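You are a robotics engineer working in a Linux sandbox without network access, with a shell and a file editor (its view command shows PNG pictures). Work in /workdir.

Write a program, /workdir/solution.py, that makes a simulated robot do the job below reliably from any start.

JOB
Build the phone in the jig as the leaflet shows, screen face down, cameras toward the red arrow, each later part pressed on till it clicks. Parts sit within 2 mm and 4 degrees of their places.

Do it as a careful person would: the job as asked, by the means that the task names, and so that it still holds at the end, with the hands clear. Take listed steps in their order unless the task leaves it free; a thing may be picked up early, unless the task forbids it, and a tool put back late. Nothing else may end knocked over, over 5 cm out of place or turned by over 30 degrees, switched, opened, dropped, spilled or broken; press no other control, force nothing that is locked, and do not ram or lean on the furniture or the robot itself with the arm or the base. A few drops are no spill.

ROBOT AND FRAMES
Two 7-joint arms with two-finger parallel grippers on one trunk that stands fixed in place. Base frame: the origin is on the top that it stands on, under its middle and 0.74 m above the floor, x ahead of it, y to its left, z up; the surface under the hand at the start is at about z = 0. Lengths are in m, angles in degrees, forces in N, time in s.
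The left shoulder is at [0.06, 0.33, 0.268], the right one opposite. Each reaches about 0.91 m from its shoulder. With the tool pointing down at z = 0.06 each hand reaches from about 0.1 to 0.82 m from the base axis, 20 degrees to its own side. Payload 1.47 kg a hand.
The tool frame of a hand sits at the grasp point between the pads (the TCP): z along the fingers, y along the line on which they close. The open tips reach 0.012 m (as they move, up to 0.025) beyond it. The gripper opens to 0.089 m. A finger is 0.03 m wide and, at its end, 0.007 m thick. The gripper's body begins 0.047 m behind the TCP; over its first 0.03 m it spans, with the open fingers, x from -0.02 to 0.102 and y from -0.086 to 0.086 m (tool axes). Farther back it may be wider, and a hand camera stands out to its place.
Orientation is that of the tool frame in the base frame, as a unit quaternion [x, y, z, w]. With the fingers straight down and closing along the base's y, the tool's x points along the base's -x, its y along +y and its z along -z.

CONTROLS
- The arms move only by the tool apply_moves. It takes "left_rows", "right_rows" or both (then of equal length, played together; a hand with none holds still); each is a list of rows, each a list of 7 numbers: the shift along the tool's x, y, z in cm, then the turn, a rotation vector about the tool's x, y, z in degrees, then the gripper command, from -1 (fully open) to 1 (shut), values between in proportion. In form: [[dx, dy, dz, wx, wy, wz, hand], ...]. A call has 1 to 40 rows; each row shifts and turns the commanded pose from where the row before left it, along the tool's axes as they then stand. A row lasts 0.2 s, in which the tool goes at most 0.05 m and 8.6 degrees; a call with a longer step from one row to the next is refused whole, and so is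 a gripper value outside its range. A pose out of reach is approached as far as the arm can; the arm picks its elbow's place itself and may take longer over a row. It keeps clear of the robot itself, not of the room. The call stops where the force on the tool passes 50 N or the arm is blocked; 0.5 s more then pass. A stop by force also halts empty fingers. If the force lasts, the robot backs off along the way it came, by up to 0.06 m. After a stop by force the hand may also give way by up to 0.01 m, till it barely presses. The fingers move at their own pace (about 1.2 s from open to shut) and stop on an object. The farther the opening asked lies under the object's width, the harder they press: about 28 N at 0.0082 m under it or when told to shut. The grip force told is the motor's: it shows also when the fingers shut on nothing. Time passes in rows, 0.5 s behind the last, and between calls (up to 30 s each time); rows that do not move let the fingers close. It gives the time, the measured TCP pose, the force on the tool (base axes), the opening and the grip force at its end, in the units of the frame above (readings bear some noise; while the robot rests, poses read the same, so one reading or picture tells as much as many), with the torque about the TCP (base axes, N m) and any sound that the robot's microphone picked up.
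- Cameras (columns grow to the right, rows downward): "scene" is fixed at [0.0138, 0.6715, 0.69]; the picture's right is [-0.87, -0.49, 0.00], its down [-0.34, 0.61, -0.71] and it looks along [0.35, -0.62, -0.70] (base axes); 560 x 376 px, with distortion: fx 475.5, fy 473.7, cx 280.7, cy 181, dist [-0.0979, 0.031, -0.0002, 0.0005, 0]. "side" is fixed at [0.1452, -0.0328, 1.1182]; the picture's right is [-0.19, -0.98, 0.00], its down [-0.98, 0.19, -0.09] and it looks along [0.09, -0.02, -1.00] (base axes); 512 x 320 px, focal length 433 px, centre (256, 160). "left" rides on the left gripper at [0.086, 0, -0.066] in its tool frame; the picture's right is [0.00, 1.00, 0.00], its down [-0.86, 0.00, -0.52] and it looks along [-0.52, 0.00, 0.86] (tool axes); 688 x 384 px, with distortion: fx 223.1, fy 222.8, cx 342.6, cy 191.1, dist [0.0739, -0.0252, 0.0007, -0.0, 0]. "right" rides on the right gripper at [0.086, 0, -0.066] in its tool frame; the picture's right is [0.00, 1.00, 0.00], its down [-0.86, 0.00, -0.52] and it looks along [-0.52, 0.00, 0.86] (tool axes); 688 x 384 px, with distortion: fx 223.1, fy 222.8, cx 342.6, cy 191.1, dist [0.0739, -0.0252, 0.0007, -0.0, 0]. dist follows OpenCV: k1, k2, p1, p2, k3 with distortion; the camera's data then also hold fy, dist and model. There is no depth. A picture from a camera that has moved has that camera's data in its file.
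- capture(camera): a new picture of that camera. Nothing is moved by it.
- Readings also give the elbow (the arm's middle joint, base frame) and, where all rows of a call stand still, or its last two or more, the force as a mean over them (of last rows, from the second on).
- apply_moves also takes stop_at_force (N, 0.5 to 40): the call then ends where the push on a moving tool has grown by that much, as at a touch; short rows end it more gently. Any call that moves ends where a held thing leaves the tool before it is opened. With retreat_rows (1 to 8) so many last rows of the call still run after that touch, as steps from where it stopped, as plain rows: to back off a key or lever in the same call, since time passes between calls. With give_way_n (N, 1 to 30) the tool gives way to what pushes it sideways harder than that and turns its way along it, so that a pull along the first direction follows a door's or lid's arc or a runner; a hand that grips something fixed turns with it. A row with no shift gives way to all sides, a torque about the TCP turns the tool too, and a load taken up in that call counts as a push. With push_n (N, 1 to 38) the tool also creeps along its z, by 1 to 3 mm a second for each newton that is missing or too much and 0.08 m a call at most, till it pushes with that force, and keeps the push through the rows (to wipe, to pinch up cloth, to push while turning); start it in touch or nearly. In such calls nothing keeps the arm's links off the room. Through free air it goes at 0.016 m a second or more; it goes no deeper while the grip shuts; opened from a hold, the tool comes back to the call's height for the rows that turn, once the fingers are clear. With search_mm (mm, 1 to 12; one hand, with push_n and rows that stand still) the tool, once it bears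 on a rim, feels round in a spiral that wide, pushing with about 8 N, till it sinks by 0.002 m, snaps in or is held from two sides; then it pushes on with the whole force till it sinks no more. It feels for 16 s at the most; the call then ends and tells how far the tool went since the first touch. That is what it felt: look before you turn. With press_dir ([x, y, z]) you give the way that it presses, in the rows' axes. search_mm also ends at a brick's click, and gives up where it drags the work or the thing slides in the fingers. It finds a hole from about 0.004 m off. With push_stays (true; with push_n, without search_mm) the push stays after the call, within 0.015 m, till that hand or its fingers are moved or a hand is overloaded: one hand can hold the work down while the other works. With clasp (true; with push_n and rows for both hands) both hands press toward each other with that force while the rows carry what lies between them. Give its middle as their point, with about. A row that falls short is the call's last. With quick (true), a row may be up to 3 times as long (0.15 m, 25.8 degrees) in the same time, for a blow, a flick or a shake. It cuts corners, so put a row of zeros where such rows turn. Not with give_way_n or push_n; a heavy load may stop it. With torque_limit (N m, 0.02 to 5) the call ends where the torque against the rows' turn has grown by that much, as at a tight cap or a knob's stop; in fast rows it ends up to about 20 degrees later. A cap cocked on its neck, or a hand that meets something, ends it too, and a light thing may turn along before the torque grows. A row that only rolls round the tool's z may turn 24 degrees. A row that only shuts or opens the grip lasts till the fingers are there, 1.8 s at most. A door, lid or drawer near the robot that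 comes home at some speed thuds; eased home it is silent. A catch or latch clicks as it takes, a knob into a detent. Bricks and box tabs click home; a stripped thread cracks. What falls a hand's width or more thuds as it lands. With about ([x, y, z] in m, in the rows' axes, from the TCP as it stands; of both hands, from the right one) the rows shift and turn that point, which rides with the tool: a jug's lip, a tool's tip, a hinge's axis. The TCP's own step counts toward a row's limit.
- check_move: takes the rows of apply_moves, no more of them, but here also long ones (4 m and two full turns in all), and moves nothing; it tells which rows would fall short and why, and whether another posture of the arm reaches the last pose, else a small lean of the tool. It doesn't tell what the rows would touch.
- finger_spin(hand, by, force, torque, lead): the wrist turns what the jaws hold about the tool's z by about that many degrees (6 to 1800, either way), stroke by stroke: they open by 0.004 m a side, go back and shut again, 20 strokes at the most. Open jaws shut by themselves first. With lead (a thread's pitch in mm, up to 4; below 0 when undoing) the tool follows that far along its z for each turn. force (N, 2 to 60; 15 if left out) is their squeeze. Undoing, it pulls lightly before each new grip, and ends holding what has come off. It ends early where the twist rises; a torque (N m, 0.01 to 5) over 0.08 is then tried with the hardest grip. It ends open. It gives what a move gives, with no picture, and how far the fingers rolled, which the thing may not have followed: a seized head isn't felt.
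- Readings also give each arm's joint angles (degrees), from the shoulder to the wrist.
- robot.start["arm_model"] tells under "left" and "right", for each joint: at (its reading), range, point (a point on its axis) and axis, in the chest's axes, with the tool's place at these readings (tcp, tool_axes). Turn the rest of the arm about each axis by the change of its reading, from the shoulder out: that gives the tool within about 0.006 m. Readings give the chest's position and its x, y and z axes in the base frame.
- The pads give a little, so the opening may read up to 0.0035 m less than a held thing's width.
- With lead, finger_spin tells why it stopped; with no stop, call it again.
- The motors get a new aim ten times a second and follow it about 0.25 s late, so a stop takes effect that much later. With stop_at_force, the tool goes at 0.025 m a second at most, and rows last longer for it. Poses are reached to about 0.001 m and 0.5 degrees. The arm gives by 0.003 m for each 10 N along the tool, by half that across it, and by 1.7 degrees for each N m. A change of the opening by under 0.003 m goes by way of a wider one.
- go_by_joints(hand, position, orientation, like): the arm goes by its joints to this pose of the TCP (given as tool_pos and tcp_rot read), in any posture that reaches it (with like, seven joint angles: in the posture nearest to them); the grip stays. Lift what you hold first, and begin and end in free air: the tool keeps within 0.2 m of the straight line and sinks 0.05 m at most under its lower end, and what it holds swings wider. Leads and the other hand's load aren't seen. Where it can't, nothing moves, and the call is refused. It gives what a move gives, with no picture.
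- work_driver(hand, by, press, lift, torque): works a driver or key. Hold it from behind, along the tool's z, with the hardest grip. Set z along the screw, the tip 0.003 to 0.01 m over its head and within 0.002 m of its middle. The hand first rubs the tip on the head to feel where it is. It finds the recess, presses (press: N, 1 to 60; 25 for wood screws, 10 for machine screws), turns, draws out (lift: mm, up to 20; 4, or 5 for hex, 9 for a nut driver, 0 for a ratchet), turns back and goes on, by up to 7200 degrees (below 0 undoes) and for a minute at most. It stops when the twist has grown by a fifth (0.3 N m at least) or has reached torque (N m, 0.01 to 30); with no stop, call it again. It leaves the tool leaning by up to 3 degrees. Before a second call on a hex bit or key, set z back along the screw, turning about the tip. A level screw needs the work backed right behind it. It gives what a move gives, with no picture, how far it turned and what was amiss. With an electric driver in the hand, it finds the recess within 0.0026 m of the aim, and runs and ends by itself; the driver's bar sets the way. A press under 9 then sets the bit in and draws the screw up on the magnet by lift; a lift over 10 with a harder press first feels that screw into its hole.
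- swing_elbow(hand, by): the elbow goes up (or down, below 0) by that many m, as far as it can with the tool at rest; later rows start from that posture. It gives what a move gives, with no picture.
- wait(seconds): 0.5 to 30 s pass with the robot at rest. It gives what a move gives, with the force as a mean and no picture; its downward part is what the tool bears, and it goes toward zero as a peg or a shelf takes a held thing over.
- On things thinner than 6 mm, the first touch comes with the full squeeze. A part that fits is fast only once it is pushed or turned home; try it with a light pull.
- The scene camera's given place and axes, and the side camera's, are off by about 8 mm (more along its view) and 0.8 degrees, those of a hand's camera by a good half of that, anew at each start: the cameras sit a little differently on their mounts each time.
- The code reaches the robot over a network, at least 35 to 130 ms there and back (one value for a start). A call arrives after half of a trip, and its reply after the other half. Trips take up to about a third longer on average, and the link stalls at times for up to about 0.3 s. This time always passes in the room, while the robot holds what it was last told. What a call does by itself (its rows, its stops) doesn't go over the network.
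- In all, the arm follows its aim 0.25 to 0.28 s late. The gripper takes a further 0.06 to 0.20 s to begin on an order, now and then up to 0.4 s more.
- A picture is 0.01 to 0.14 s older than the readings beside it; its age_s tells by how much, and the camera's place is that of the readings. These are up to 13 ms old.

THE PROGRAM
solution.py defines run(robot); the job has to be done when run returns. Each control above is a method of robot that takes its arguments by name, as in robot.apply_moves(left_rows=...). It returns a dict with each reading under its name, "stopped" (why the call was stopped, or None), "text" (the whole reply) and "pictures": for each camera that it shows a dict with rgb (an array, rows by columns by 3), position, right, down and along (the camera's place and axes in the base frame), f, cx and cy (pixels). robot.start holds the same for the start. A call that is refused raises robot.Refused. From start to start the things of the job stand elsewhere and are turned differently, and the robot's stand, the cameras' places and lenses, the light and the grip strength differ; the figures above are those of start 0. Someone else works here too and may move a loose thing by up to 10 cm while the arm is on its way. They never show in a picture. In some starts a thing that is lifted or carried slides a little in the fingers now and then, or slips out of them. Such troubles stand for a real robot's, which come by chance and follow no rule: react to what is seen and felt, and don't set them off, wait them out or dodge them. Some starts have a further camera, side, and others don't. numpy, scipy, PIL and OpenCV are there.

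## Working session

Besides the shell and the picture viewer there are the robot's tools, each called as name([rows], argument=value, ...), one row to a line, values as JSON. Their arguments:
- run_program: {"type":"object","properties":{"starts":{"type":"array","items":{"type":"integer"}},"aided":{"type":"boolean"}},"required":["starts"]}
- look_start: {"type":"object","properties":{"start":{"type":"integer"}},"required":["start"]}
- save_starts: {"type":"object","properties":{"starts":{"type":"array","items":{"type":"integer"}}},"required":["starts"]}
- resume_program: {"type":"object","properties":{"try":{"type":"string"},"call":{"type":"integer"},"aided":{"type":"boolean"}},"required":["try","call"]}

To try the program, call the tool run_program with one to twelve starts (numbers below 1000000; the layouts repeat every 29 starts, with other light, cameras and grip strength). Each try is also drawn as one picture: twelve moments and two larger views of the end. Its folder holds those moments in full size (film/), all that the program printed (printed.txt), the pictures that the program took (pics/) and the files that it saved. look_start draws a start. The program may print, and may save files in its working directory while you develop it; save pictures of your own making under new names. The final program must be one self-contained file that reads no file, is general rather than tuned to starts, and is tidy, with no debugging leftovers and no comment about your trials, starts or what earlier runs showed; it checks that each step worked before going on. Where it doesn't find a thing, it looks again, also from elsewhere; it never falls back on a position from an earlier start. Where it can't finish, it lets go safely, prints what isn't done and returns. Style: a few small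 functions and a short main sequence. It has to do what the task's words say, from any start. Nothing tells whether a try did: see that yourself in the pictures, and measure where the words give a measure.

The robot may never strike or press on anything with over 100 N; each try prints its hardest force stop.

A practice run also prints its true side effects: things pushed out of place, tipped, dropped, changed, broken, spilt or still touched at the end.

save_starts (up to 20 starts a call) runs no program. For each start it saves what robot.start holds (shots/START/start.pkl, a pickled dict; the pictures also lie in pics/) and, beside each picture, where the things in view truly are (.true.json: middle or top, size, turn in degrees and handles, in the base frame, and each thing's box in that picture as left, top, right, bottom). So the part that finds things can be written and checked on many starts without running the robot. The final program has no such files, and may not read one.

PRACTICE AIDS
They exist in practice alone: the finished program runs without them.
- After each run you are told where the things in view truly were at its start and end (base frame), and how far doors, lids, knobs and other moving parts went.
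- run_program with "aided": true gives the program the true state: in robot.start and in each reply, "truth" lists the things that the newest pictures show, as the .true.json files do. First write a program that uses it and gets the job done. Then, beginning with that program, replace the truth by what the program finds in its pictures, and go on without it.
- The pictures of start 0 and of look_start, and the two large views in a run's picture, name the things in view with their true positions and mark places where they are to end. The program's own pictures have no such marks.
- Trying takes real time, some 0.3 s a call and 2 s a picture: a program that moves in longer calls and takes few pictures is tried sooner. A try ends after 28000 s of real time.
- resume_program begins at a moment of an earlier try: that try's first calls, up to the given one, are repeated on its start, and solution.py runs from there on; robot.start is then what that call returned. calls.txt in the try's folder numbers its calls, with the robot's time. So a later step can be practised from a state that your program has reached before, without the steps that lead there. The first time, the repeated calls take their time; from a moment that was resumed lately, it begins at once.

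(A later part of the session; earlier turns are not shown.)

```bash
cd /workdir && cat src/f_hands.py
```

```text
# ---------------------------------------------------------------- choosing a grip

@dataclass
class Hold:
    """A way to take a part. The frame, given in the part, lies between the finger corners with its z up."""
    frame: np.ndarray
    width: float
    lean: float
    tipping: float = 0  # how far the part is to be tipped over as it is put down
    skew: float = 0  # how far the pads are from square with its sides
    play: float = 7  # how much wider the fingers are opened

    @property
    def tool(self):
        return self.frame @ hand(0, 0, 0, 0, self.lean) @ pose(15, 0, -tip_depth(self.width))

    @property
    def opening(self):
        return self.width + self.play + self.skew / 4

    def fingers(self):
        """Points on the open fingertips, in the part."""
        ys = np.outer((1, -1), (self.width / 2 + 0.7, self.opening / 2 + 3.5, self.opening / 2 + 7.5)).ravel()
        outline = [(x, 0) for x in range(-15, 16, 3)] + [(-15, -z) for z in range(3, 22, 3)]
        return apply(self.tool, [(x, y, tip_depth(self.width) + z) for (x, z), y in product(outline, ys)])


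def holds(found):
    """The ways to take the part as it lies. A skewed or off-centre grip only serves to move it."""
    part, T = found.part, found.T
    up = np.round(levelled(T)[0][2, :3])
    ahead = np.array([1, 0, 0] if up[2] else [0, 0, -1])  # a part on its side shows its underside that way
    base = pose(*part.model.middle)
    base[:3, :3] = np.array([ahead, np.cross(up, ahead), up]).T
    size = np.abs(base[:3, :3].T) @ part.model.size
    base = base @ pose(z=-size[2] / 2)
    for angle in range(0, 360, 30 if part.symmetry > 4 and up[2] else 90):
        depth, width = size[:2] if angle % 180 == 0 else size[1::-1]
        if width > 70 or found.upright and part.waist and angle % 180:
            continue
        if found.upright:
            for skew, lean in product((0, 15, -15) if part.symmetry <= 4 else (0,), (30, 18, 45, 60, 68)):
                yield Hold(pose(*part.grip, angle + skew), part.waist or width, lean, skew=abs(skew))
            if depth > 15 and not part.waist:
                yield from (Hold(pose(*part.grip, angle) @ pose(min(depth / 2 - 5, 18)), width, lean) for lean in (45, 60))
            continue
        yield from (Hold(base @ pose(0, 0, size[2] / 2 - low, angle), width, lean) for lean, low in ((30, 1.2), (45, 1.2), (31, 0.1)))
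        if up[2]:
            hanging = depth - max(2, depth / 5)
            overhang = min(np.degrees(np.arcsin(min(hanging / 30, 1))), 20 + hanging / 2, 35)
            if 62 + overhang > 92 - np.degrees(np.arctan(size[2] / depth)):
                offset = hanging - depth / 2 if part.symmetry <= 4 else -0.3  # a round part is only held across its middle
                yield Hold(base @ pose(yaw=angle) @ pose(offset, 0, 0.5), width, 62, -62 - overhang)
        elif angle == 0:
            yield Hold(base @ pose(depth / 2 + 0.3, 0, min(size[2] - 4.5, size[2] / 2 - 1.2 if part.symmetry > 4 else 99)), width, 3, 57)


def neighbours(bench, found):
    """The loose parts that lie close to this one."""
    near = [examine(spot.part, found.views, spot.centre) for spot in bench.waiting(but=found.part)
            if norm((spot.outline - found.centre)[:, :2], axis=1).min() < min(found.part.length, 60) / 2 + 18]
    return [other for other in near if other.score > FAIR and other.apart(found) > 4]


def clear_spots(bench, found, radius):
    """Places on the bare table to put the part down."""
    free = bench.free
    for other in bench.waiting(but=found.part):
        free = np.minimum(free, norm((MAP - other.centre)[..., :2], axis=2) - other.part.length / 2)
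    reach = np.min([norm(MAP - base, axis=2) for base in BASES.values()], 0)
    merit = np.minimum(free, radius) - norm(MAP - found.centre, axis=2) / 25 - np.abs(reach - 330) / 15
    for _ in range(4):
        spot = MAP[np.unravel_index(np.argmax(merit), merit.shape)]
        merit = merit - 99 * (norm(MAP - spot, axis=2) < 80)
        yield spot


def on_table(found, hold, spot, heading):
    """The pose of the part as it is let go at the spot."""
    T = pose(yaw=heading) @ turn(y=hold.tipping) @ inv(hold.frame)
    lowest = apply(T, np.vstack([found.part.model.points, hold.fingers()]))[:, 2].min()
    return pose(*(spot - apply(T, found.part.model.middle))[:2], -lowest) @ T


def awkwardness(bench, found, hold, others):
    """What speaks against a hold: things under the fingers, or a hand that comes too near the table."""
    fingers, tool = apply(found.T, hold.fingers()), found.T @ hold.tool
    floor = found.outline[:, 2].min()
    things = bench.standing(found.views[0].arm) + [(other.part.model, other.T) for other in others]
    buried = max(floor - fingers[:, 2].min() - 1, *(overlap(fingers, *thing) for thing in things))
    frame = levelled(found.T @ hold.frame)[0]
    strips = [plane(raised(frame, 2) @ pose(-2, side * (hold.opening / 2 + 5)), (8, 14), 1) for side in (1, -1)]
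    clutter = max(roughness(found.views, strip)[1:-1, 1:-1].max() for strip in strips)
    belly = apply(tool, HULL[1:, :3]) - HULL[1:, 3:] * [0, 0, 1]
    headroom = belly[:, 2].min()
    cramped = (any(bench.free[norm((MAP - point)[..., :2], axis=2) < 25].min(initial=1) == 0 for point in belly if point[2] < 17)
               or max(overlap(belly, *thing) for thing in things) > 5 or hold.tipping < 0 and in_the_way(bench, found.outline))
    return (min(8 * buried, 12) + buried + min(20 * clutter, 4) + 20 * cramped + max(0, 12 - headroom)
            + (7 - hold.play) / 2 + hold.skew / 5 + abs(hold.lean - 30) / 30 + 10 * tool[2, 1] ** 2)


def fitting_seats(bench, arm, part, hold):
    """The poses in which the part can go into the phone with this hold."""
    if hold.lean > 50 or hold.frame[2, 2] < 0.9 or norm(hold.frame[:3, 3] - part.grip) > 0.1:
        return []
    return [seat for seat in bench.seats(part, arm) if abs(wrap(2 * (yaw_of(inv(arm.jig) @ seat @ hold.frame) - part.across))) < 10]


def starts(bench, found, others, failed, to_seat):
    """The ways to pick the part up, as (cost, arm, hold, seats), the best first."""
    options = []
    for way in holds(found):
        cost, hold = min(((awkwardness(bench, found, hold, others), hold) for hold in (way, replace(way, play=4))), key=first)
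        tool = found.T @ hold.tool
        cost += 6 * sum(distance(tool, T) < 8 and angle_between(tool, T) < 20 for T in failed)
        for rank, arm in enumerate(bench.nearest(found.centre) if cost < (12 if others and to_seat else 40) else ()):
            seats = fitting_seats(bench, arm, found.part, hold) if to_seat else []
            options.append((cost + 2 * rank + arm.strain(tool) + (0 if seats else 2 if hold.tipping else 9), arm, hold, seats))
    return sorted(options, key=first)


def endings(found, spots, arm, hold, seats):
    """The three best poses to leave the part in, as (cost, pose, whether that is its seat)."""
    part, options = found.part, [(arm.strain(seat @ hold.tool), seat, True) for seat in seats]
    for (order, spot), heading in product(enumerate(spots), range(0, 360, 45)):
        end = on_table(found, hold, spot, heading)
        askew = abs(wrap(part.symmetry * (yaw_of(end) - yaw_of(arm.jig)))) / part.symmetry / 30 * found.upright
        options.append((9 * bool(seats) + order + askew + arm.strain(end @ hold.tool), end, False))
    return sorted(options, key=first)[:3]


def moves(bench, found, ways):
    """The moves that begin in these ways, as (cost, arm, hold, end, seated), the best first."""
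    spots = list(clear_spots(bench, found, found.part.length / 2 + 35 if found.upright else 110))
    for k in range(0, len(ways), 30):
        yield from sorted(((cost + extra, arm, hold, end, seated) for cost, arm, hold, seats in ways[k:k + 30]
                           for extra, end, seated in endings(found, spots, arm, hold, seats)), key=first)


def plan(bench, found, others, failed, to_seat):
    """The best move that an arm can make, as (arm, hold, pose of the part at the end, whether that is its seat):
    into the phone, else tipped toward upright or as it is onto the bare table."""
    refused = set()
    for cost, arm, hold, end, seated in moves(bench, found, starts(bench, found, others, failed, to_seat)):
        if (arm, id(hold)) not in refused and cost < 80:
            bench.use(arm).straighten()
            pick, put = found.T @ hold.tool, end @ hold.tool
            there = arm.route(arm.T, arm.wrist, arm.above(pick, 16)) + [pick]
            onward = arm.route(arm.above(pick, 20), wrap(arm.wrist_after(arm.T, arm.wrist, pick)), raised(put, 20)) + [put]
            if not arm.can_reach(there):
                refused.add((arm, id(hold)))
            elif arm.can_reach(there + onward):
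                note('plan', found.part.name, arm.side, cost, 'lean', hold.lean, hold.tipping, hold.skew, 'headings', yaw_of(pick), yaw_of(put), seated, len(refused), 'crowd', arm.room.crowding(pick))
                return arm, hold, end, seated
    return None


# ---------------------------------------------------------------- taking and putting

TIME_LIMIT = 4200  # seconds
ATTEMPTS = 14  # moves with one part


def holding(arm, hold):
    return arm.squeeze > 4 and -3 < arm.width - hold.width < 2.5 + hold.skew / 5


def still_there(found, view):
    """Whether the picture shows the part where it was found, by its painting or else by its edges."""
    part = found.part
    _, (patch,) = fit(part.model, [view], found.T, [1e-3] * 6, ((1, 1.2, 1),))
    note('before grip', likeness(found.T, patch), found.score, found.centre, truth=found.part.name)
    if likeness(found.T, patch) > 0.15:
        return True
    sheet = Sheet([view], pose(*found.centre[:2], found.centre[2] + part.model.size[2] / 2), (2 * part.length,) * 2, 0.6 * part.grain)
    note('edges', [(spot.apart(found), spot.score) for spot in match(part, [sheet], 1)])
    return any(spot.apart(found) < 2.5 and spot.score > 0.3 for spot in match(part, [sheet], 1)[:1])


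def take(arm, found, hold):
    """Picks the part up and returns the pose of the tool in the part."""
    arm.opening, top = hold.opening, found.outline[:, 2].max() - apply(found.T, hold.frame[:3, 3])[2]
    if not arm.go(arm.above(found.T @ hold.tool, top + 14)):
        raise Trouble('the hand did not get to the part')
    found = refined(found, found.views + [arm.shoot()])
    if not still_there(found, found.views[-1]):
        raise Trouble('the part is no longer there')
    goal = found.T @ hold.tool
    arm.settle(arm.above(goal, top + 2), 0.8, 1.5)
    arm.move(goal, step=2, stop_at_force=1.5)
    if not arm.stopped:
        arm.settle(goal, 0.8, 0.35)
    elif arm.T[2, 3] > goal[2, 3] + max(1.1, top - 2.2):
        note('blocked', arm.T[:3, 3] - goal[:3, 3])
        raise Trouble('the fingers met something')
    arm.grip(max(0, hold.width - 5))
    grasp = squared(inv(found.T) @ arm.T, hold)
    note('gripped', arm.T[:3, 3] - goal[:3, 3], arm.width, arm.squeeze)
    arm.rise(20)
    if not holding(arm, hold):
        raise Trouble('the grip missed')
    return grasp


def squared(grasp, hold):
    """The pads centre the part and square it to themselves."""
    slip = untwist(inv(hold.tool) @ grasp) * [1, 0, 1, 0, 1, 0]
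    return hold.tool @ twist(slip)


def carry(bench, arm, part, hold, grasp, end):
    """Brings the part over its goal, and tells whether the arm got there."""
    goal = raised(end @ grasp, part.model.size[2] + 12)
    for _ in range(2):
        arrived = arm.go(goal)
        bench.expect(part, pose(*(arm.T @ inv(grasp))[:2, 3], 6), surely=True)
        if not holding(arm, hold):
            note('carry', arrived, arm.width, arm.squeeze, arm.stopped)
            raise Trouble('the part was lost on the way')
        if arrived:
            return True
        arm.straighten(0)
    return False


def set_down(bench, arm, part, grasp, end):
    arm.move(raised(end @ grasp, 5), step=10)
    arm.feel_down(12, step=1.5)
    note('set down', (arm.T @ inv(grasp))[:3, 3] - end[:3, 3])
    arm.grip(arm.width + 4)
    arm.rise(12)
    bench.expect(part, end)


def let_go(arm):
    """Opens the fingers while they give way, since a small sideways push pops a latch."""
    arm.opening = arm.width + 4
    arm.push_down(2, rows=2, give_way_n=2)
    arm.rise(14)


def insert(bench, arm, part, hold, grasp, seat):
    """Lowers the part into its place, feeling for the pocket, and lets go."""
    held, (patch,) = fit(part.model, [arm.shoot()], arm.T @ inv(grasp), [1.5, 1.5, 0.3, 1, 1, 1])
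    seen = squared(inv(held) @ arm.T, hold)
    note('in hand', likeness(held, patch), untwist(inv(arm.T @ inv(grasp)) @ held)[:3], np.degrees(untwist(inv(arm.T @ inv(grasp)) @ held)[3:]), arm.width, truth=part.name)
    if likeness(held, patch) > 0.3 and distance(inv(seen), inv(grasp)) > 0.8:
        grasp = seen
    height, snaps = max(3, 0.9 * part.model.size[2], 6 * (part is SCREEN)), bench.snaps()
    arm.settle(raised(seat @ grasp, height), 0.45, 1)
    bench.expect(part, seat)
    if not holding(arm, hold):
        raise Trouble('the part was lost over its place')
    if part.hover:
        arm.settle(raised(seat @ grasp, part.hover), 0.35, 0.3)
        note('hover', (inv(seat) @ arm.T @ inv(grasp))[:3, 3], bench.slack(), arm.load)
        arm.grip(arm.width + 4)
        return arm.rise(14)
    arm.feel_down(height + 2)
    note('touch', (inv(seat) @ arm.T @ inv(grasp))[:3, 3], bench.slack())
    for force in (3, 5):
        if bench.snaps() == snaps and part is not SCREEN:
            arm.push_down(force)
            note('push', (inv(seat) @ arm.T @ inv(grasp))[:3, 3], bench.slack())
    if bench.snaps() == snaps and (arm.T @ inv(grasp))[2, 3] > seat[2, 3] + 0.2:
        arm.push_down(3, search_mm=2)
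        note('search', (inv(seat) @ arm.T @ inv(grasp))[:3, 3], bench.slack(), arm.stopped, arm.width)
    let_go(arm)


def press(bench, arm, part):
    """Presses on the middle of the part with the corners of the shut fingers till it clicks."""
    middle = apply(arm.jig, part.seat)
    top = max(overlap(middle[None], *thing) for thing in bench.standing(arm) + [(part.model, bench.seats(part, arm)[0])])
    goal = pose(*middle + [0, 0, top], yaw_of(arm.T)) @ Hold(pose(), 0, 30).tool
    arm.opening, snaps = 0, bench.snaps()
    arm.move(raised(goal, 17))
    arm.grip(0)
    arm.settle(raised(goal, 5), 1, 1)
    arm.feel_down(10)
    note('press', part.name, arm.T[:3, 3] - goal[:3, 3], bench.slack())
    for force in (3, 5):
        if bench.snaps() == snaps:
            arm.push_down(force)
            note('pressed', force, arm.T[:3, 3] - goal[:3, 3], bench.slack())
    arm.rise(17)


def fasten(bench, arm):
    """Latches again whatever has popped: the newest part, one that it sits on, or one beside it."""
    stack = bench.built[-1:]
    for part in bench.built[:0:-1]:
        offset = np.subtract(stack[-1].seat, part.seat)
        if offset[2] > 0 and all(np.abs(offset[:2]) < part.model.size[:2] / 2):
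            stack.append(part)
    beside = sorted((part for part in bench.built[1:] if part not in stack), key=lambda part: norm(np.subtract(part.seat, stack[0].seat)))
    for part in (stack[1:] + stack[:1] + beside) * 2:
        if bench.slack() > 0:
            press(bench, arm, part)
    if bench.slack() > 0:
        raise Trouble(f'a latch came open as the {stack[0].name} went in')


def lies_in_place(arm, part, seat, tolerance):
    arm.opening = FULL_WIDTH
    arm.rise(55)
    arm.grip(FULL_WIDTH)
    T, (patch,) = fit(part.model, [arm.shoot()], seat, [2, 2, 0.3, 1, 1, 5])
    error = norm(apply(T, part.model.points) - apply(seat, part.model.points), axis=1).max()
    note('in place', likeness(T, patch), error, truth=part.name)
    return likeness(T, patch) > 0.2 and error < tolerance


def handle(bench, found, failed, to_seat=True):
    """Makes one move with the part, or with another that is in its way. Returns the arm that put it into the phone."""
    part, others = found.part, neighbours(bench, found)
    move = None if any(overlap(found.outline, other.part.model, other.T) > 3 and other.centre[2] > found.centre[2] + 2 for other in others) \
        else plan(bench, found, others, failed, to_seat)
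    if not move:
        if not others or not to_seat:
            raise Trouble(f'no grip was found for the {part.name}')
        handle(bench, locate(bench, min(others, key=lambda other: norm(other.centre - found.centre)).part), failed, to_seat=False)
        return None
    arm, hold, end, seated = move
    failed.append(found.T @ hold.tool)
    bench.vacated.append(found)
    grasp = take(bench.use(arm), found, hold)
    if not carry(bench, arm, part, hold, grasp, end):
        end, seated = found.T, False
        if not carry(bench, arm, part, hold, grasp, end):
            raise Trouble('the arm is stuck')
    if not seated:
        set_down(bench, arm, part, grasp, end)
        return None
    snaps = bench.snaps()
    insert(bench, arm, part, hold, grasp, end)
    if part is SCREEN:
        return arm if lies_in_place(arm, part, end, 2.5) else None
    if bench.snaps() == snaps:
        press(bench, arm, part)
    if bench.snaps() > snaps:
        return arm
    if part.two_faced and lies_in_place(arm, part, end, 1.7):
        bench.expect(part, part.flipped(end))
    return None


def recover(bench):
    """Sets down whatever a hand still holds and lifts it clear."""
    for arm in bench.arms:
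        if not arm.parked:
            if arm.squeeze > 4 and arm.width > 3:
                arm.feel_down(arm.T[2, 3] - 20, step=3)
                arm.grip(arm.width + 6)
            arm.rise(25)


def persist(bench, part, step):
    """Finds the part and tries the step on it, till that succeeds."""
    failed = []
    for _ in range(ATTEMPTS):
        if max(arm.time for arm in bench.arms) > TIME_LIMIT:
            raise Trouble('the time is up')
        for arm in bench.arms:
            arm.opening = FULL_WIDTH
        found = locate(bench, part, failed)
        try:
            result = step(bench, found, failed)
            if result:
                return result
        except Trouble as trouble:
            note('TROUBLE', trouble)
            recover(bench)
    raise Trouble(f'the {part.name} could not be handled')


def in_the_way(bench, points):
    """Whether any of the points lies where the phone or the fingers that build it will be."""
    x, y, z = np.abs(apply(inv(bench.arms[0].jig), points)).T
    return np.any((x < 68) & (y < 35 + 10 * (x < 25)) & (z > 13.5))


def move_aside(bench, found, failed):
    return not in_the_way(bench, found.outline) or handle(bench, found, failed, to_seat=False)


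def clear_jig(bench):
    """Moves loose parts out of the jig: those known to lie there, then whatever else shows on its plain bed."""
    for spot in bench.waiting():
        if in_the_way(bench, spot.outline + [0, 0, 20]):
            persist(bench, spot.part, move_aside)
    bed = plane(raised(bench.arms[0].jig, 15), (50, 114), 1)
    for _ in range(4):
        edges = blur(np.float32(roughness(bench.look_round(bed[25, 57], 50), bed)), 3)
        note('bed', edges.max())
        if edges.max() < 0.04:
            return
        point = bed[np.unravel_index(np.argmax(edges), edges.shape)]
        views = bench.look_round(point, 30)
        found = likeliest(examine(part, views, point) for part in PARTS if part.length < 60)[0]
        note('in the bed', found.part.name, found.score, found.centre, truth=found.part.name)
        if found.score > FAIR:
            bench.expect(found.part, found.T)
            persist(bench, found.part, move_aside)


def install(bench, part):
    arm = persist(bench, part, handle)
    bench.built.append(part)
    fasten(bench, arm)


def prepare(bench):
    find_jig(bench)
    for arm in bench.arms[::-1]:
        calibrate(bench, arm)
    survey(bench)
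    clear_jig(bench)


def run(robot):
    bench = Bench(robot)
    try:
        prepare(bench)
        for part in PARTS:
            install(bench, part)
    except Trouble as trouble:
        print(f'Stopped: {trouble}. Not built in:', ', '.join(part.name for part in PARTS if part not in bench.built) or 'nothing')
        recover(bench)
    for arm in bench.arms:
        arm.park()
```

```bash
cd /workdir && cat src/c_parts.py src/c_search.py
```

```text
# ---------------------------------------------------------------- the parts

CORNERS = list(product((1, -1), (1, -1)))
JIG_MODEL = Model(box(0, 0, 175.4, 95.5, 0, 5.9, 'slate', 6), (np.array([(-70.5, 0), (-85.1, 11), (-85.1, -11)]), 5.9, 5.9, 'red'),
            box(0, 0, 133.1, 67.4, 5.9, 14, 'cream'), *[disc(a * 77.8, b * 37.8, 5.8, 5.9, 7, 'silver') for a, b in CORNERS],
            *[box(a * 64.2, b * 23.3, 3.9, 19.8, 14, 18.3, 'cream stop') for a, b in CORNERS],
            *[box(a * 56.3, b * 31.3, 19.8, 3.9, 14, 18.3, 'cream stop') for a, b in CORNERS])


def rim(x, y, length, width, bottom, top, colour):
    """The four walls round a pocket."""
    return ([box(x + a * (length / 2 + 0.7), y, 0.7, width + 2.1, bottom, top, colour) for a in (1, -1)]
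            + [box(x, y + a * (width / 2 + 0.7), length + 0.7, 0.7, bottom, top, colour) for a in (1, -1)])


def brackets(x, length):
    """The four corners round a bay of the chassis."""
    return [wall for a, b in CORNERS for wall in (box(x + a * (length / 2 + 0.7), b * 21.5, 0.7, 7, 1.2, 2.8, 'black'),
                                                  box(x + a * (length / 2 - 2.5), b * 24.7, 7, 0.7, 1.2, 2.8, 'black'))]


def plated(length, width, height, colour, *patches, radius=0):
    """A block with patches (x, y, length, width, colour) printed on top."""
    return [box(0, 0, length, width, 0, height, colour, radius), *[box(*patch[:4], height, height, patch[4]) for patch in patches]]


def underside(x, y, length, width, colour, level=0):
    return box(x, y, length, width, level, level - 0.01, colour)


def cover(length, height, leg, *patches):
    return [*[box(0, side * 25.8, leg, 1.2, 0, height - 1.3, 'navy leg') for side in (1, -1)],
            box(0, 0, length, 52.9, height - 1.3, height, 'navy', 4), *[box(*patch[:4], height, height, patch[4]) for patch in patches]]


CHASSIS_POCKETS = [(-52.9, 16.5, 10, 8), (-53, 0, 8, 13), (-52.9, -16.5, 8, 8),
                   (48.2, 17.3, 18, 13), (48.8, 0, 20, 15), (48.2, -17, 9.6, 9.6)]
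BOARD_POCKETS = [(-7.5, 14.9, 13, 13), (8.4, 14.9, 11, 11), (0, -1.7, 27.4, 13.2), (0, -16.5, 22, 11)]
MODELS = {
    'jig': JIG_MODEL,
    'touch screen': Model(*plated(124, 58, 2.6, 'orange', (-14.9, 0, 74, 43.9, 'dark'), (47.1, 0, 26, 18, 'yellow'),
                                  (43.8, 0, 8, 12, 'dark'), radius=7.2), disc(-52.8, -16.5, 6, 2.6, 2.6, 'dark')),
    'phone chassis': Model(*plated(120.8, 54.8, 1.2, 'grey', *[(*pocket, 'steel') for pocket in CHASSIS_POCKETS],
                                   (-29.2, 0, 32, 48, 'steel'), (12.7, 0, 46, 48, 'steel bay'), radius=6),
                           *[wall for pocket in CHASSIS_POCKETS for wall in rim(*pocket, 1.2, 2.8, 'black')],
                           *brackets(-29.2, 32), *brackets(12.7, 46)),
    'selfie camera': Model(*plated(7.8, 7.8, 4.6, 'orange', (0, 0, 3.8, 3.8, 'dark'))),
    'earpiece': Model(*plated(7.5, 12.5, 4.1, 'silver', (0, 0, 3.8, 9.6, 'dark'))),
    'headphone socket': Model(*plated(9.9, 7.9, 4.9, 'white', (3.1, 0, 2.8, 5.7, 'orange'))),
    'port board': Model(*plated(19.7, 15, 1.5, 'green'), box(5.5, 0, 7.8, 8.2, 1.5, 4.1, 'silver'), box(-5.4, 0, 3.7, 9.7, 1.5, 3.1, 'black')),
    'vibration motor': Model(disc(0, 0, 9.4, 0, 4, 'gold')),
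    'loudspeaker': Model(*plated(17.6, 12.5, 4.5, 'black', (0, 0, 13, 8.5, 'silver'))),
    'mainboard': Model(*plated(31.7, 47.8, 2.5, 'green', *[(*pocket, 'moss') for pocket in BOARD_POCKETS],
                               *[(x, y, 0.63 * length, 0.63 * width, 'dark') for x, y, length, width in BOARD_POCKETS]),
                       *[wall for pocket in BOARD_POCKETS for wall in rim(*pocket, 2.5, 3.9, 'silver')],
                       underside(0, 0, 31.3, 47.4, 'foil')),
    'zoom camera': Model(*plated(10.8, 10.8, 4, 'blue'), disc(0, 0, 7, 4, 4.9, 'lens')),
    'wide camera': Model(*plated(12.7, 12.7, 4.1, 'silver'), disc(0, 0, 9.7, 4.1, 4.9, 'lens')),
    'card reader': Model(*plated(21.6, 10.7, 3.1, 'black', (5, 0, 8.7, 8.3, 'gold'), (-5, 0, 8.7, 8.3, 'gold'))),
    'chip shield': Model(*plated(27.1, 13, 3.1, 'silver', *[(x, y, 1, 1, 'dark') for x in (-9, -3, 3, 9) for y in (-3, 3)], radius=1)),
    'pouch battery': Model(*plated(45.5, 47.7, 5.3, 'dark', (-19.9, 0, 5.7, 47.7, 'yellow')), underside(-19.9, 0, 5.7, 47.7, 'yellow')),
    'speaker cover': Model(*cover(21, 6.3, 14, (0, 0, 10, 30, 'silver'))),
    'board cover': Model(*cover(45.9, 7, 36, (6.1, 15, 29.1, 14.4, 'window'), (-2, -10, 30, 20, 'silver')),
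                         underside(6.1, 15, 29.1, 14.4, 'window', 5.7)),
    'back shell': Model(*plated(123.5, 57.6, 10.7, 'jade', (-29.2, 14.9, 30.5, 16, 'window'), radius=7.2)),
    'camera bezel': Model(*plated(34.7, 19.7, 3, 'black', radius=3.6), *[disc(x, 0, 11, 3, 3.7, 'silver') for x in (-8, 8)],
                          *[disc(x, 0, 9.3, 3.7, 3.7, 'lens') for x in (-8, 8)]),
}

COLOURS = {  # per cent of the brightness round about
    'black': (30, 30, 30), 'dark': (47, 46, 44), 'lens': (28, 29, 31), 'slate': (42, 45, 48), 'steel': (78, 80, 79),
    'steel bay': (100, 101, 98), 'grey': (119, 121, 116), 'silver': (112, 114, 110), 'white': (137, 135, 123),
    'cream': (106, 104, 92), 'cream stop': (106, 104, 92), 'red': (95, 36, 34), 'orange': (125, 85, 52),
    'yellow': (188, 150, 70), 'gold': (115, 98, 47), 'green': (50, 79, 58), 'moss': (50, 70, 54), 'jade': (52, 102, 89),
    'blue': (27, 51, 89), 'navy': (38, 45, 69), 'navy leg': (38, 45, 69), 'foil': (100, 100, 94)}
UPRIGHT, UPSIDE_DOWN, ON_SIDE, ON_END = (0, 0), (180, 0), (0, 90), (90, 0)


@dataclass(eq=False)
class Part:
    name: str
    seat: tuple  # where the middle of its underside goes, in the jig's frame
    symmetry: int  # how many turns about its z look alike
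    across: int  # 0 if the fingers close along the jig's y as it goes in, 90 if along x
    grip: tuple  # where the finger corners hold it
    waist: float = 0  # its width there, if that is not its whole width
    hover: float = 0  # how far over its seat it is let go, if the fingers have no room lower down
    two_faced: bool = False  # its underside looks like its top
    labelled: bool = False  # but for some print

    def __post_init__(self):
        self.model = MODELS[self.name]
        self.length = self.model.size.max()
        self.grain = 1 if self.length < 19 else 1.6 if self.length < 60 else 2.4 if self.length < 150 else 4
        self.softness = 1.2 if self.length > 30 else 0.5  # large parts glint
        tipped = [ON_SIDE] + [UPSIDE_DOWN] * (not self.two_faced) + [ON_END] * (self.symmetry < 4)
        self.attitudes = [UPRIGHT] + tipped * int(self.length < 60)
        self.usual_attitudes = self.attitudes if self.length < 18 else [UPRIGHT]

    def flipped(self, T):
        return T @ pose(z=self.model.size[2]) @ turn(x=180)


PARTS = [  # in the order of the leaflet
    Part('touch screen', (0, 0, 14), 1, 0, (0, 0, 0.4)),
    Part('phone chassis', (0, 0, 16.6), 1, 0, (0, 0, -0.9)),
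    Part('selfie camera', (-52.9, -16.5, 17.8), 4, 90, (0, 0, 2)),
    Part('earpiece', (-53, 0, 17.8), 2, 90, (0, 0, 1.8)),
    Part('headphone socket', (-52.9, 16.5, 17.8), 1, 90, (0, 0, 2)),
    Part('port board', (48.8, 0, 17.8), 1, 0, (5, 0, 2), waist=8.2),
    Part('vibration motor', (48.2, -17, 17.8), 12, 90, (0, 0, 1.7), two_faced=True),
    Part('loudspeaker', (48.2, 17.3, 17.8), 2, 90, (0, 0, 2)),
    Part('mainboard', (-29.2, 0, 17.8), 1, 0, (0, 0, 0.4)),
    Part('zoom camera', (-20.8, 14.9, 20.3), 4, 0, (0, 0, 2)),
    Part('wide camera', (-36.7, 14.9, 20.3), 4, 0, (0, 0, 2)),
    Part('card reader', (-29.2, -16.5, 20.3), 2, 0, (0, 0, 1.4)),
    Part('chip shield', (-29.2, -1.7, 20.3), 2, 90, (0, 0, 1.45), hover=1.7, two_faced=True),
    Part('pouch battery', (12.7, 0, 17.8), 1, 0, (0, 0, 1.5), two_faced=True, labelled=True),
    Part('speaker cover', (48.5, 0, 17.8), 2, 0, (0, 0, 2)),
    Part('board cover', (-35.4, 0, 17.8), 1, 0, (0, 0, 2)),
    Part('back shell', (0, 0, 16.6), 1, 0, (0, 0, 4)),
    Part('camera bezel', (-29.2, 14.9, 27.3), 2, 0, (0, 0, 0.7)),
]
SCREEN, JIG = PARTS[0], Part('jig', (0, 0, 0), 1, 0, ())

# ---------------------------------------------------------------- finding things in pictures

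def tones(colours):
    """Brightness and two hues, each in units of how much it varies with the light."""
    axes = np.float32([[1 / 3, 1 / 3, 1 / 3], [0.7, 0, -0.7], [-0.4, 0.8, -0.4]]) / np.float32([[0.4], [0.14], [0.1]])
    return np.log(np.maximum(np.float32(colours), 0) + 10) @ axes.T


def edge_field(image):
    """The directions of the edges, as doubled angles, weak edges counting nearly like strong ones."""
    gx, gy = (cv2.Sobel(np.log(np.maximum(image, 0) + 25), -1, 1 - axis, axis) / 8 for axis in (0, 1))
    field = np.stack([(gx * gx - gy * gy).sum(2), (2 * gx * gy).sum(2)])
    strength = np.hypot(*field)
    return field / (0.5 * strength + blur(strength, 1.5) + 0.002)


def plane(frame, shape, grain):
    """A grid of points round the frame's origin."""
    rows, columns = np.indices(shape)
    return apply(frame, np.stack([columns - shape[1] / 2, rows - shape[0] / 2, 0 * rows], -1) * grain)


def roughness(views, points):
    """How strong an edge most of the pictures show at each point of a grid of about 1 mm."""
    strengths = []
    for view in views:
        image, seen = view.sample(points, 1)
        slopes = [cv2.Sobel(np.log(image + 25), -1, 1 - axis, axis) / 8 for axis in (0, 1)]
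        strengths.append(np.ma.masked_array(norm(np.dstack(slopes), axis=2), seen == 0))
    return np.ma.median(np.ma.stack(strengths), axis=0).filled(0)


class Sheet:
    """What pictures show of the level plane round a frame, ready to be matched with templates."""

    def __init__(self, views, frame, size, grain):
        self.frame, self.grain = frame, grain
        self.shape = tuple(fft.next_fast_len(int(side / grain), real=True) for side in size[::-1])
        points, layers = plane(frame, self.shape, grain), 0
        for view in views:
            image, seen = view.sample(points, grain)
            tone = tones(image).transpose(2, 0, 1)
            layers = layers + seen * np.concatenate([edge_field(image), tone, [(tone ** 2).sum(0), seen]]) / len(views)
        self.spectra = fft.rfft2(layers)

    def pose_at(self, row, column, yaw):
        return self.frame @ pose((column - self.shape[1] / 2) * self.grain, (row - self.shape[0] / 2) * self.grain, 0, yaw)


@lru_cache(maxsize=100)
def template(model, attitude, yaw, grain):
    """The model seen from above, as weights for the layers of a sheet."""
    T = pose(yaw=yaw) @ resting(model, attitude)
    points = apply(T, model.points)[:, :2] / grain
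    half = int(np.abs(points).max()) + 4
    faces = model.paint((points + half + 0.5) * 4 - 0.5, T[2, :3] * 1e5, (8 * half + 4,) * 2)
    paints = [COLOURS.get(shade and shade[0]) for shade in model.shades]
    table = np.float32([(*paint, 1) if paint else (90, 40, 150, 0) for paint in paints])[np.r_[0, model.shade]]
    image = blur(cv2.resize(table[faces], (2 * half + 1,) * 2, interpolation=cv2.INTER_AREA), 0.7)
    edges, weight, tone = edge_field(image[..., :3]), image[..., 3] ** 8, tones(image[..., :3]).transpose(2, 0, 1)
    weight = weight / weight.sum()
    return np.concatenate([edges / (edges ** 2).sum(), -2 * tone * weight, [weight, weight * (tone ** 2).sum(0)]]), half


def resting(model, attitude):
    """The pose of the model, tipped by these angles, with the middle of its top at the origin."""
    points = apply(turn(*attitude), model.points)
    return pose(*-(points.min(0) + points.max(0))[:2] / 2, -points[:, 2].max()) @ turn(*attitude)


def match(part, sheets, count, attitudes=None):
    """The likeliest poses of the part with its top in one of the sheets."""
    model, shape, grain, found = part.model, sheets[0].shape, sheets[0].grain, []
    for attitude in attitudes or part.usual_attitudes:
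        span = 180 if 90 in attitude else 360 / part.symmetry
        yaws = np.linspace(0, span, int(np.radians(span) * norm(model.size[:2]) / (5 * grain)) + 1, endpoint=False)
        best, best_yaw = np.zeros((2, len(sheets), *shape), np.float32)
        for yaw in yaws:
            layers, half = template(model, attitude, yaw, grain)
            spectra = fft.fft(fft.rfft(layers[:, ::-1, ::-1], shape[1]), shape[0], axis=1)
            for sheet, scores, angles in zip(sheets, best, best_yaw):
                products = sheet.spectra * spectra
                edges, tint = fft.irfft2([products[:2].sum(0), products[2:].sum(0)], shape)
                score = np.roll(edges / (1 + np.maximum(tint, 0) / 5), (-half, -half), (0, 1))
                angles[score > scores] = yaw
                np.maximum(scores, score, out=scores)
        for sheet, scores, angles in zip(sheets, best, best_yaw):
            peaks = np.argwhere((scores == cv2.dilate(scores, np.ones((9, 9)))) & (scores > 0.1))
            for row, column in peaks[np.argsort(-scores[tuple(peaks.T)])[:count]]:
                T = sheet.pose_at(row, column, angles[row, column]) @ resting(model, attitude)
                found.append(Sighting(part, T, scores[row, column] * (1 if attitude == UPRIGHT else 0.72)))
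    return likeliest(found)


def likeness(T, patch):
    """The share of the picture's edges that the painting explains, lessened for wrong colours."""
    light = patch.view.light()[tuple((patch.corner + np.array(patch.usable.shape[::-1]) * patch.step // 2)[::-1])]
    areas, wrong = [1e-6], [np.full(3, 9)]
    for (name, axis, outward), colour, share in zip(patch.model.shades[1:], patch.colours, patch.shares[patch.usable].T):
        if name in COLOURS and T[2, axis] * (2 * outward - 1) > 0.6:
            areas.append(norm(share))
            wrong.append(tones(100 * colour / light) - tones(COLOURS[name]))
    tint = np.average(np.minimum(np.square(wrong).sum(1), 20), weights=areas)
    return (1 - (np.sum(patch.errors ** 2) + 1) / (np.sum(patch.contrast ** 2) + 1)) / (1 + tint / 20)


def levelled(T):
    """The pose turned by the least angle that makes one of its axes vertical, and that angle."""
    axis = T[:3, np.argmax(np.abs(T[2, :3]))]
    tilt = np.cross(axis * np.sign(axis[2]), [0, 0, 1])
    angle = np.arcsin(min(norm(tilt), 1))
    return moved_to(twist([0, 0, 0, *tilt / (norm(tilt) + 1e-9) * angle]) @ T, T[:3, 3]), np.degrees(angle)


@dataclass
class Sighting:
    part: Part
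    T: np.ndarray
    score: float
    views: list = ()

    @property
    def centre(self):
        return apply(self.T, self.part.model.middle)

    @property
    def outline(self):
        return apply(self.T, self.part.model.points)

    @property
    def upright(self):
        return self.T[2, 2] > 0.71

    def turned(self, about, x=0, y=0, z=0):
        return Sighting(self.part, pose(*about) @ turn(x, y, z) @ pose(*-about) @ self.T, self.score)

    def spun(self):
        return Sighting(self.part, self.T @ turn(z=180), self.score)

    def apart(self, other):
        return norm((self.centre - other.centre)[:2])


def likeliest(sightings):
    return sorted(sightings, key=lambda found: -found.score)


def refined(guess, views):
    """Fits the part to the pictures. A part that seems to lean only a little lies flat."""
    part, large = guess.part, guess.part.length > 30

    def rated(T, patches):
        return Sighting(part, T, np.mean([likeness(T, patch) for patch in patches]) * np.sqrt(guess.score * (1 + large)), views)

    free = rated(*fit(part.model, views, guess.T, [4, 4, 4, 15, 15, 10], ((3, 1.5, 6) if large else (1, 1.2, 5), (1, part.softness, 4))))
    T, lean = levelled(free.T)
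    if lean > 250 / part.length:
        return free
    lowest, up = apply(T, part.model.points)[:, 2].min(), np.abs(T[2, :3])
    on_the_table = abs(lowest) < 1.1
    flat = rated(*fit(part.model, views, raised(T, -lowest * on_the_table),
                      [*2 - 1.9 * up * on_the_table, *5 * up + 0.01], ((1, part.softness, 3),)))
    return flat if lean < 150 / part.length or flat.score > 0.9 * free.score else free


def best_pose(part, views, point, attitudes, highest, farthest=np.inf):
    """The pose near the point, in one of these attitudes, in which the part best suits the pictures."""
    grain, side = 0.6 * part.grain, norm(part.model.size[:2]) + 30
    sheets = [Sheet(views, pose(*point[:2], z), (side, side), grain) for z in np.arange(3, highest, 2.5 * grain)]
    guesses = [guess for guess in match(part, sheets, 3, attitudes)
               if guess.outline[:, 2].min() > -3 and norm((guess.centre - point)[:2]) < farthest]
    if not guesses:
        return Sighting(part, pose(*point), 0, views)
    starts = []
    for guess in guesses:
        if guess.score > 0.6 * guesses[0].score and all(guess.T[2, :3] @ other.T[2, :3] < 0.5 for other in starts):
            starts.append(guess)
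    starts += [guess.turned(guess.centre, z=180) for guess in starts if abs(guess.T[2, 2]) < 0.5]
    starts += [guess.spun() for guess in starts if part.symmetry == 1 and part.length < 50]
    best = likeliest(refined(guess, views) for guess in starts)[0]
    if best.score < 0.5:
        flat = next((guess for guess in guesses if guess.upright), guesses[0])
        leaning = [flat.turned(flat.centre + [0, 0, 2], *min(30, 1000 / part.length) * unit(way)) for way in range(0, 360, 60)]
        best = likeliest([best] + [refined(guess, views) for guess in leaning if guess.score > 0.2])[0]
    return best


def examine(part, views, point, tumbled=False):
    """The pose of the part near the point, from pictures taken from several sides."""
    highest = max(30, point[2] + 10)
    found = best_pose(part, views, point, part.usual_attitudes, highest)
    if tumbled and found.score < 0.7 and part.attitudes != part.usual_attitudes:
        found = likeliest([found, best_pose(part, views, point, part.attitudes[1:], 22 + part.length, 10 + part.length / 4)])[0]
    return found
```

```bash
cd /workdir && cat src/d_arm.py; cat dev.py build.py; cat lg.sh
```

```text
# ---------------------------------------------------------------- arms

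BASES = {'left': np.array([60., 330, 0]), 'right': np.array([60., -330, 0])}
POLE = np.zeros(3)
FULL_WIDTH = 88.8
CARRY_HEIGHT = 100
TO_WRIST = pose(z=-250)
HULL = np.array([(0, 0, -10, 30), (0, 50, -60, 36), (0, -50, -60, 36), (0, 0, -75, 42), (50, 0, -80, 25),
                 (90, 0, -78, 28), (0, 0, -125, 48), (0, 0, -185, 55), (0, 0, -250, 60)], float)


class Room:
    """The space that the hands may use, as a map of distances to what stands up from the table."""
    LOW, CELL = np.array([-300., -800, 0]), 10
    CELLS = (115, 160, 50)

    def __init__(self, safe_x, views=()):
        self.safe_x = safe_x
        grid = np.stack(np.indices(self.CELLS, np.float32), -1) * self.CELL + self.LOW
        x, z = grid[..., 0], grid[..., 2]
        free = (x < safe_x + 20 + z / 2) & (x < safe_x + 300) | (z > 290) & (x < safe_x + 300)
        for view in views:
            free[~free] = np.concatenate([view.sees_table(some) for some in np.array_split(grid[~free], 6)])
        free |= free[..., :1]  # nothing hangs over the bare table
        for k in range(22, -1, -1):  # the leaflets lean back, by one cell in two
            free[:-1, :, k] |= free[1:, :, k + 2]
        for centre, radius in ((BASES['left'], 45), (BASES['right'], 45), (POLE, 45)):
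            free &= norm((grid - centre)[..., :2], axis=-1) > radius
        self.gaps = np.float32(ndimage.distance_transform_edt(free) - ndimage.distance_transform_edt(~free) + ~free) * self.CELL

    def gap(self, points):
        return ndimage.map_coordinates(self.gaps, ((points - self.LOW) / self.CELL).T, order=1, mode='nearest')

    def crowding(self, T):
        """How far the hand at T lacks a margin of 20 mm."""
        return max(0, np.max(HULL[:, 3] + 20 - self.gap(apply(T, HULL[:, :3]))))


class Arm:
    def __init__(self, robot, side, room, sounds):
        self.robot, self.side, self.room, self.sounds = robot, side, room, sounds
        self.base, self.sign = BASES[side], np.sign(BASES[side][1])
        self.mount, self.blur, self.cast, self.jig = CAMERA, 0.8, np.ones(3), None
        self.read(robot.start)
        self.aim, self.opening, self.parked = self.T, FULL_WIDTH, False

    def call(self, control, **arguments):
        try:
            reply = getattr(self.robot, control)(**arguments)
        except self.robot.Refused as refusal:
            raise Trouble(f'{control} was refused: {refusal}') from refusal
        self.sounds += re.findall('snap|pop', ' '.join(re.findall('^heard.*', reply['text'], re.M)))
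        return reply

    def read(self, reply):
        value = lambda name: reply[f'{self.side}_{name}']
        self.T = twist(np.r_[np.array(value('tool_pos')) * 1000, Rotation.from_quat(value('tcp_rot')).as_rotvec()])
        self.width, self.squeeze = value('grip_width') * 1000, value('gripper_force')
        self.shoulder, *_, self.wrist = np.array(value('joint angles')) * self.sign
        self.load, self.time = norm(value('force')), reply['time']
        self.stopped = bool(reply['stopped']) or 'out of reach' in reply['text']

    def rows(self, poses, step=45, most_turn=8):
        """The rows through the poses, and the aim that they leave after the robot's rounding."""
        rows, aim = [], self.aim
        for goal in poses:
            start, shift, spin = aim, goal[:3, 3] - aim[:3, 3], untwist(inv(aim) @ goal)[3:]
            count = int(max(1, np.ceil(norm(shift) / step), np.ceil(np.degrees(norm(spin)) / most_turn)))
            for share in np.arange(1, count + 1) / count:
                v = untwist(inv(aim) @ pose(*shift * share) @ start @ twist([0, 0, 0, *spin * share]))
                row = np.r_[np.round(v[:3] / 10, 2), np.round(np.degrees(v[3:]), 1)]
                aim = aim @ twist(np.r_[row[:3] * 10, np.radians(row[3:])])
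                rows.append([*row.tolist(), float(np.clip(1 - 2 * self.opening / FULL_WIDTH, -1, 1))])
        return rows, aim

    def move(self, *poses, step=45, **options):
        rows, self.aim = self.rows(poses, step)
        for k in range(0, len(rows), 40):
            reply = self.call('apply_moves', **{f'{self.side}_rows': rows[k:k + 40]}, **options)
            self.read(reply)
            if self.stopped or 'commanded pose' in reply['text']:
                self.aim = moved_to(self.aim, self.T[:3, 3]) if "row's line" in reply['text'] else self.T
                return

    def at(self, goal):
        return distance(self.T, goal) < 4 and angle_between(self.T, goal) < 3

    def grip(self, opening):
        self.opening = opening
        self.move(self.aim, self.aim)

    def settle(self, goal, sideways, upward):
        """Goes to the goal and corrects what is left, till it is within these bounds."""
        self.move(goal, goal, step=8)
        for _ in range(8):
            error = self.T[:3, 3] - goal[:3, 3]
            if norm(error[:2]) < sideways and abs(error[2]) < upward or self.stopped or self.load > 5:
                break
            self.aim = pose(*0.6 * error) @ goal
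            self.move(goal, goal)

    def feel_down(self, depth, step=1):
        """Sinks till it touches something, and tells whether it did."""
        self.move(raised(self.aim, -depth), step=step, stop_at_force=1.5)
        return self.stopped

    def push_down(self, force, rows=3, **options):
        self.move(*[self.aim] * rows, push_n=force, press_dir=(-self.T[2, :3]).tolist(), **options)
        self.aim = self.T if 'give_way_n' in options else moved_to(self.aim, self.T[:3, 3])

    def above(self, T, height):
        """The pose raised; close to the arm's base it has to draw back as well."""
        radius, azimuth = self.polar(T)
        return pose(*height * (np.clip((160 - radius) / 40, 0, 0.8) * unit(azimuth) + [0, 0, 1])) @ T

    def rise(self, height):
        self.move(self.above(self.aim, min(height, 6)), self.above(self.aim, height), step=20)

    def can_reach(self, poses):
        rows, _ = self.rows(poses, 2000, 100)
        return 'fall short' not in self.call('check_move', **{f'{self.side}_rows': rows})['text']

    def polar(self, T):
        x, y, _ = T[:3, 3] - self.base
        return np.hypot(x, y), np.degrees(np.arctan2(y, x))

    def free_spot(self, radius, azimuth):
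        """The nearest place where the upright hand can turn freely."""
        spot = self.base + max(radius, 260) * unit(azimuth)
        for centre, least in ((POLE, 200), *((base, 200) for base in BASES.values())):
            spot = centre + (spot - centre) * max(1, least / norm(spot - centre))
        return np.array([min(spot[0], self.room.safe_x), spot[1], 0])

    def wrist_after(self, start, wrist, goal):
        return wrist + wrap(yaw_of(goal) - yaw_of(start)) - (self.polar(goal)[1] - self.polar(start)[1])

    def route(self, start, wrist, goal):
        """The poses from start to goal: straight if they are near, else upright over the free zone."""
        spin = wrap(yaw_of(goal) - yaw_of(start))
        unwound = wrap(self.wrist_after(start, wrist, goal)) - self.wrist_after(start, wrist, goal)
        if distance(start, goal) < 170 and angle_between(start, goal) < 50 and abs(unwound) < 1:
            return [goal]
        legs = []
        for T in (start, goal):
            high = self.above(T, max(0, CARRY_HEIGHT - T[2, 3]))
            upright = hand(*self.free_spot(*self.polar(T))[:2], high[2, 3], yaw_of(T))
            legs.append([high, moved_to(high, (high + upright)[:3, 3] / 2), upright])
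        a, b = (np.array([*self.polar(leg[2]), leg[2][2, 3]]) for leg in legs)
        count = int(max(abs(spin + unwound), 2 * abs(b[1] - a[1])) / 70) + 1
        across = [hand(*self.free_spot(*(a + (b - a) * share)[:2])[:2], (a + (b - a) * share)[2],
                       yaw_of(start) + (spin + unwound) * share) for share in np.arange(1, count) / count]
        return legs[0] + across + legs[1][::-1] + [goal]

    def strain(self, goal):
        """How much a pose is to be avoided: obstacles, the arm's own base, a wrist near its stop or out of reach."""
        radius, azimuth = self.polar(goal)
        outward, stretch, crowding = goal[:3, 2] @ unit(azimuth), self.polar(goal @ TO_WRIST)[0], self.room.crowding(goal)
        return (max(crowding / 3, crowding - 16) + max(0, 30 - abs(wrap(yaw_of(goal) - azimuth))) / 10
                + 8 * max(0, outward - 0.2) + max(0, 185 + 55 * outward - radius) / 4 + max(0, abs(azimuth) - 105) / 2
                + max(0, stretch - 650) / 40 + max(0, stretch - 720) / 2)

    def go(self, goal):
        """Travels to the goal, if it is in reach; where room is short it feels its way."""
        route = self.route(self.T, self.wrist, goal)
        if not self.can_reach(route):
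            return False
        self.parked = False
        for tight, poses in groupby(route, lambda T: self.room.crowding(T) > 20):
            self.move(*poses, **{'stop_at_force': 8} if tight else {})
            if self.stopped:
                return self.at(goal)
        if not self.at(goal):
            self.move(*[goal] * 4)
            if distance(self.T, goal) < 20 and not self.at(goal):
                self.settle(goal, 2.5, 2.5)
        return self.at(goal)

    def straighten(self, drift=45):
        """Turning the hand lets the joints drift toward their stops; this brings back the plain posture."""
        if self.parked or abs(wrap(self.shoulder + self.polar(self.T @ TO_WRIST)[1])) < drift:
            return
        radius, azimuth = self.polar(self.T)
        spot = hand(*self.free_spot(min(radius, 400), azimuth)[:2], max(self.T[2, 3], 160), yaw_of(self.T))
        self.move(self.above(self.T, max(0, CARRY_HEIGHT - self.T[2, 3])), spot)
        azimuth = self.polar(spot)[1]
        wrist = np.clip(wrap(yaw_of(spot) - azimuth + 180), -155, 155)
        goal = hand(*spot[:3, 3], azimuth + wrist - 180)
        with suppress(Trouble):
            self.read(self.call('go_by_joints', hand=self.side, position=(goal[:3, 3] / 1000).tolist(),
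                                orientation=Rotation.from_matrix(goal[:3, :3]).as_quat().tolist(),
                                like=[-azimuth * self.sign, 0, 0, 120, 0, 70, wrist * self.sign]))
            self.aim = goal if self.at(goal) else self.T
            note('straightened', self.side, self.shoulder + azimuth, self.at(goal))

    def park(self):
        outward = 65 * self.sign
        for drift, turns in product((45, 0), (90, -90, 180)):
            self.straighten(drift)
            heading = outward + turns * np.sign(wrap(yaw_of(self.T) - self.polar(self.T)[1]))
            self.parked = self.parked or self.go(hand(*(self.base + 400 * unit(outward))[:2], 320, heading))

    def shoot(self):
        return View(self.call('capture', camera=self.side)['pictures'][self.side], self)

    def look(self, target, height, earlier=(), leans=(0, 15, 31), headings=range(0, 360, 30), slants=(0, 22, 35)):
        """A picture of the target with the fingertips that far above it, from another side than the earlier ones."""
        self.straighten()
        options = []
        for heading, lean, slant, side in product(headings, leans, slants, range(0, 360, 45)):
            if slant == 0 and side:
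                continue
            camera = hand(0, 0, 0, heading, lean) @ self.mount
            above = height + 28 + camera[2, 3]
            eye = target + above * (np.tan(np.radians(slant)) * unit(side) + [0, 0, 1])
            camera = moved_to(camera, eye)
            x, y, z = apply(inv(camera), target)
            if abs(x) > 0.8 * z or not -0.6 * z < y < 0.15 * z:
                continue
            goal, sight = camera @ inv(self.mount), (eye - target) / norm(eye - target)
            sameness = sum(max(0, sight @ view.sight(target) - 0.75) for view in earlier)
            travel = abs(wrap(self.wrist_after(self.T, self.wrist, goal)) - self.wrist)
            if self.room.crowding(goal) < 15 and abs(self.polar(goal)[1]) < 130:
                options.append((self.strain(goal) + slant / 40 + z / 50 + travel / 90 + 20 * sameness, goal))
        options.sort(key=first)
        for _, goal in options[:6] + options[6:100:6]:
            if self.go(goal):
                return self.shoot()
        return None
import main,rec,time,os,pickle,re,json,traceback,numpy as np
def fmt(a):
    if isinstance(a,(float,np.floating)): return '%.2f'%a
    if isinstance(a,np.ndarray): return '['+' '.join('%.1f'%v for v in a.ravel())+']'
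    if isinstance(a,(list,tuple)): return '['+' '.join(fmt(v) for v in a)+']'
    return str(a)[:140]
def run(robot):
    cfg=json.load(open('/workdir/cfg.json')); robot=rec.Rec(robot); log=open('log.txt','w')
    def note(*a,truth=None):
        t=robot.truth.get(truth); e=' T%s y%s t%s z%s'%(np.round(np.array(t['centre'])*1000).astype(int),t['yaw'],t['tilt'],np.round(np.array(t['foot_top_z'])*1000).astype(int)) if t else ''
        print('%d/%d'%(robot.count,robot.n.get('capture',0)),' '.join(fmt(v) for v in a)+e,file=log,flush=True)
    main.note=note; main.ATTEMPTS=cfg.get('attempts',14); main.TIME_LIMIT=cfg.get('limit',3000); start=int(os.getcwd().split('start')[-1])
    def save(b,name):
        for a in b.arms: a.robot=None
        r=b.arms[0].room; g=r.gaps; r.gaps=np.clip(g,-127,127).astype(np.int8)
        v=b.views; b.views=[]; pickle.dump(b,open('state_%s.pkl'%name,'wb')); r.gaps=g; b.views=v
        for a in b.arms: a.robot=robot
        note('== saved',name,'cpu %.0f'%time.process_time())
    try:
        if robot.start['time']>0:
            b=pickle.load(open('/workdir/runs/'+cfg['state'],'rb')); b.arms[0].room.gaps=b.arms[0].room.gaps.astype(np.float32); P={p.name:p for p in main.PARTS}
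            b.spots={P[p.name]:[main.Sighting(P[p.name],x.T,x.score) for x in s] for p,s in b.spots.items()}; b.built=[P[p.name] for p in b.built]
            for a in b.arms: a.robot=robot; a.read(robot.start)
        elif cfg.get('bare'): b=main.Bench(robot)
        elif cfg.get('fast'):
            b=main.Bench(robot); main.find_jig(b)
            for a in b.arms[::-1]: main.calibrate(b,a)
            T=pickle.load(open('/workdir/truths.pkl','rb'))[start%29]; b.free=np.full(main.MAP.shape[:2],200.); b.free[0,0]=0
            for p in main.PARTS:
                t=T.get(p.name); b.spots[p]=[main.Sighting(p,main.pose(t['centre'][0]*1000,t['centre'][1]*1000,t['foot_top_z'][0]*1000,t['yaw']),.6)] if t else []
            save(b,'0')
        else:
            b=main.Bench(robot); main.prepare(b); save(b,'0')
        if cfg.get('exp'):
            g=dict(vars(main)); g.update(main=main,start=start,bench=b,robot=robot,note=note,cfg=cfg,P={p.name:p for p in main.PARTS}); exec(open('/workdir/'+cfg['exp']).read(),g); log.flush(); robot.report(); return
        for i,p in enumerate(main.PARTS[:cfg.get('upto',18)]):
            if p in b.built: continue
            if p.two_faced and start in cfg.get('flip',[]): b.spots[p][0].T=p.flipped(b.spots[p][0].T)
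            try: main.install(b,p); note('== built',p.name,'cpu %.0f'%time.process_time(),'t',robot.last['time'])
            except main.Trouble as e:
                note('GAVE UP',e); print('GAVE UP',e); main.recover(b)
                if i in(0,1,8,16) or 'latch' in str(e) or 'time' in str(e): break
        for a in b.arms: a.park()
    except Exception:
        note('FAILED'); traceback.print_exc(file=log); print(traceback.format_exc()[-200:])
    log.flush(); robot.report(); import resource; print('MB',resource.getrusage(0).ru_maxrss//1000)
import glob
src=''.join(open(f).read() for f in sorted(glob.glob('/workdir/src/[a-z]_*.py')))
open('/workdir/main.py','w').write(src+'\n\ndef note(*a,**k): pass\n')
#!/bin/bash
awk -F/ -v a=$2 -v b=$3 '$1>=a && $1<=b' runs/$1/log.txt | grep -v -E 'straight|near \[\]' | sed 's/examined/ex/; s/headings/h/; s/vibration //' | cut -c1-${4:-125}
```

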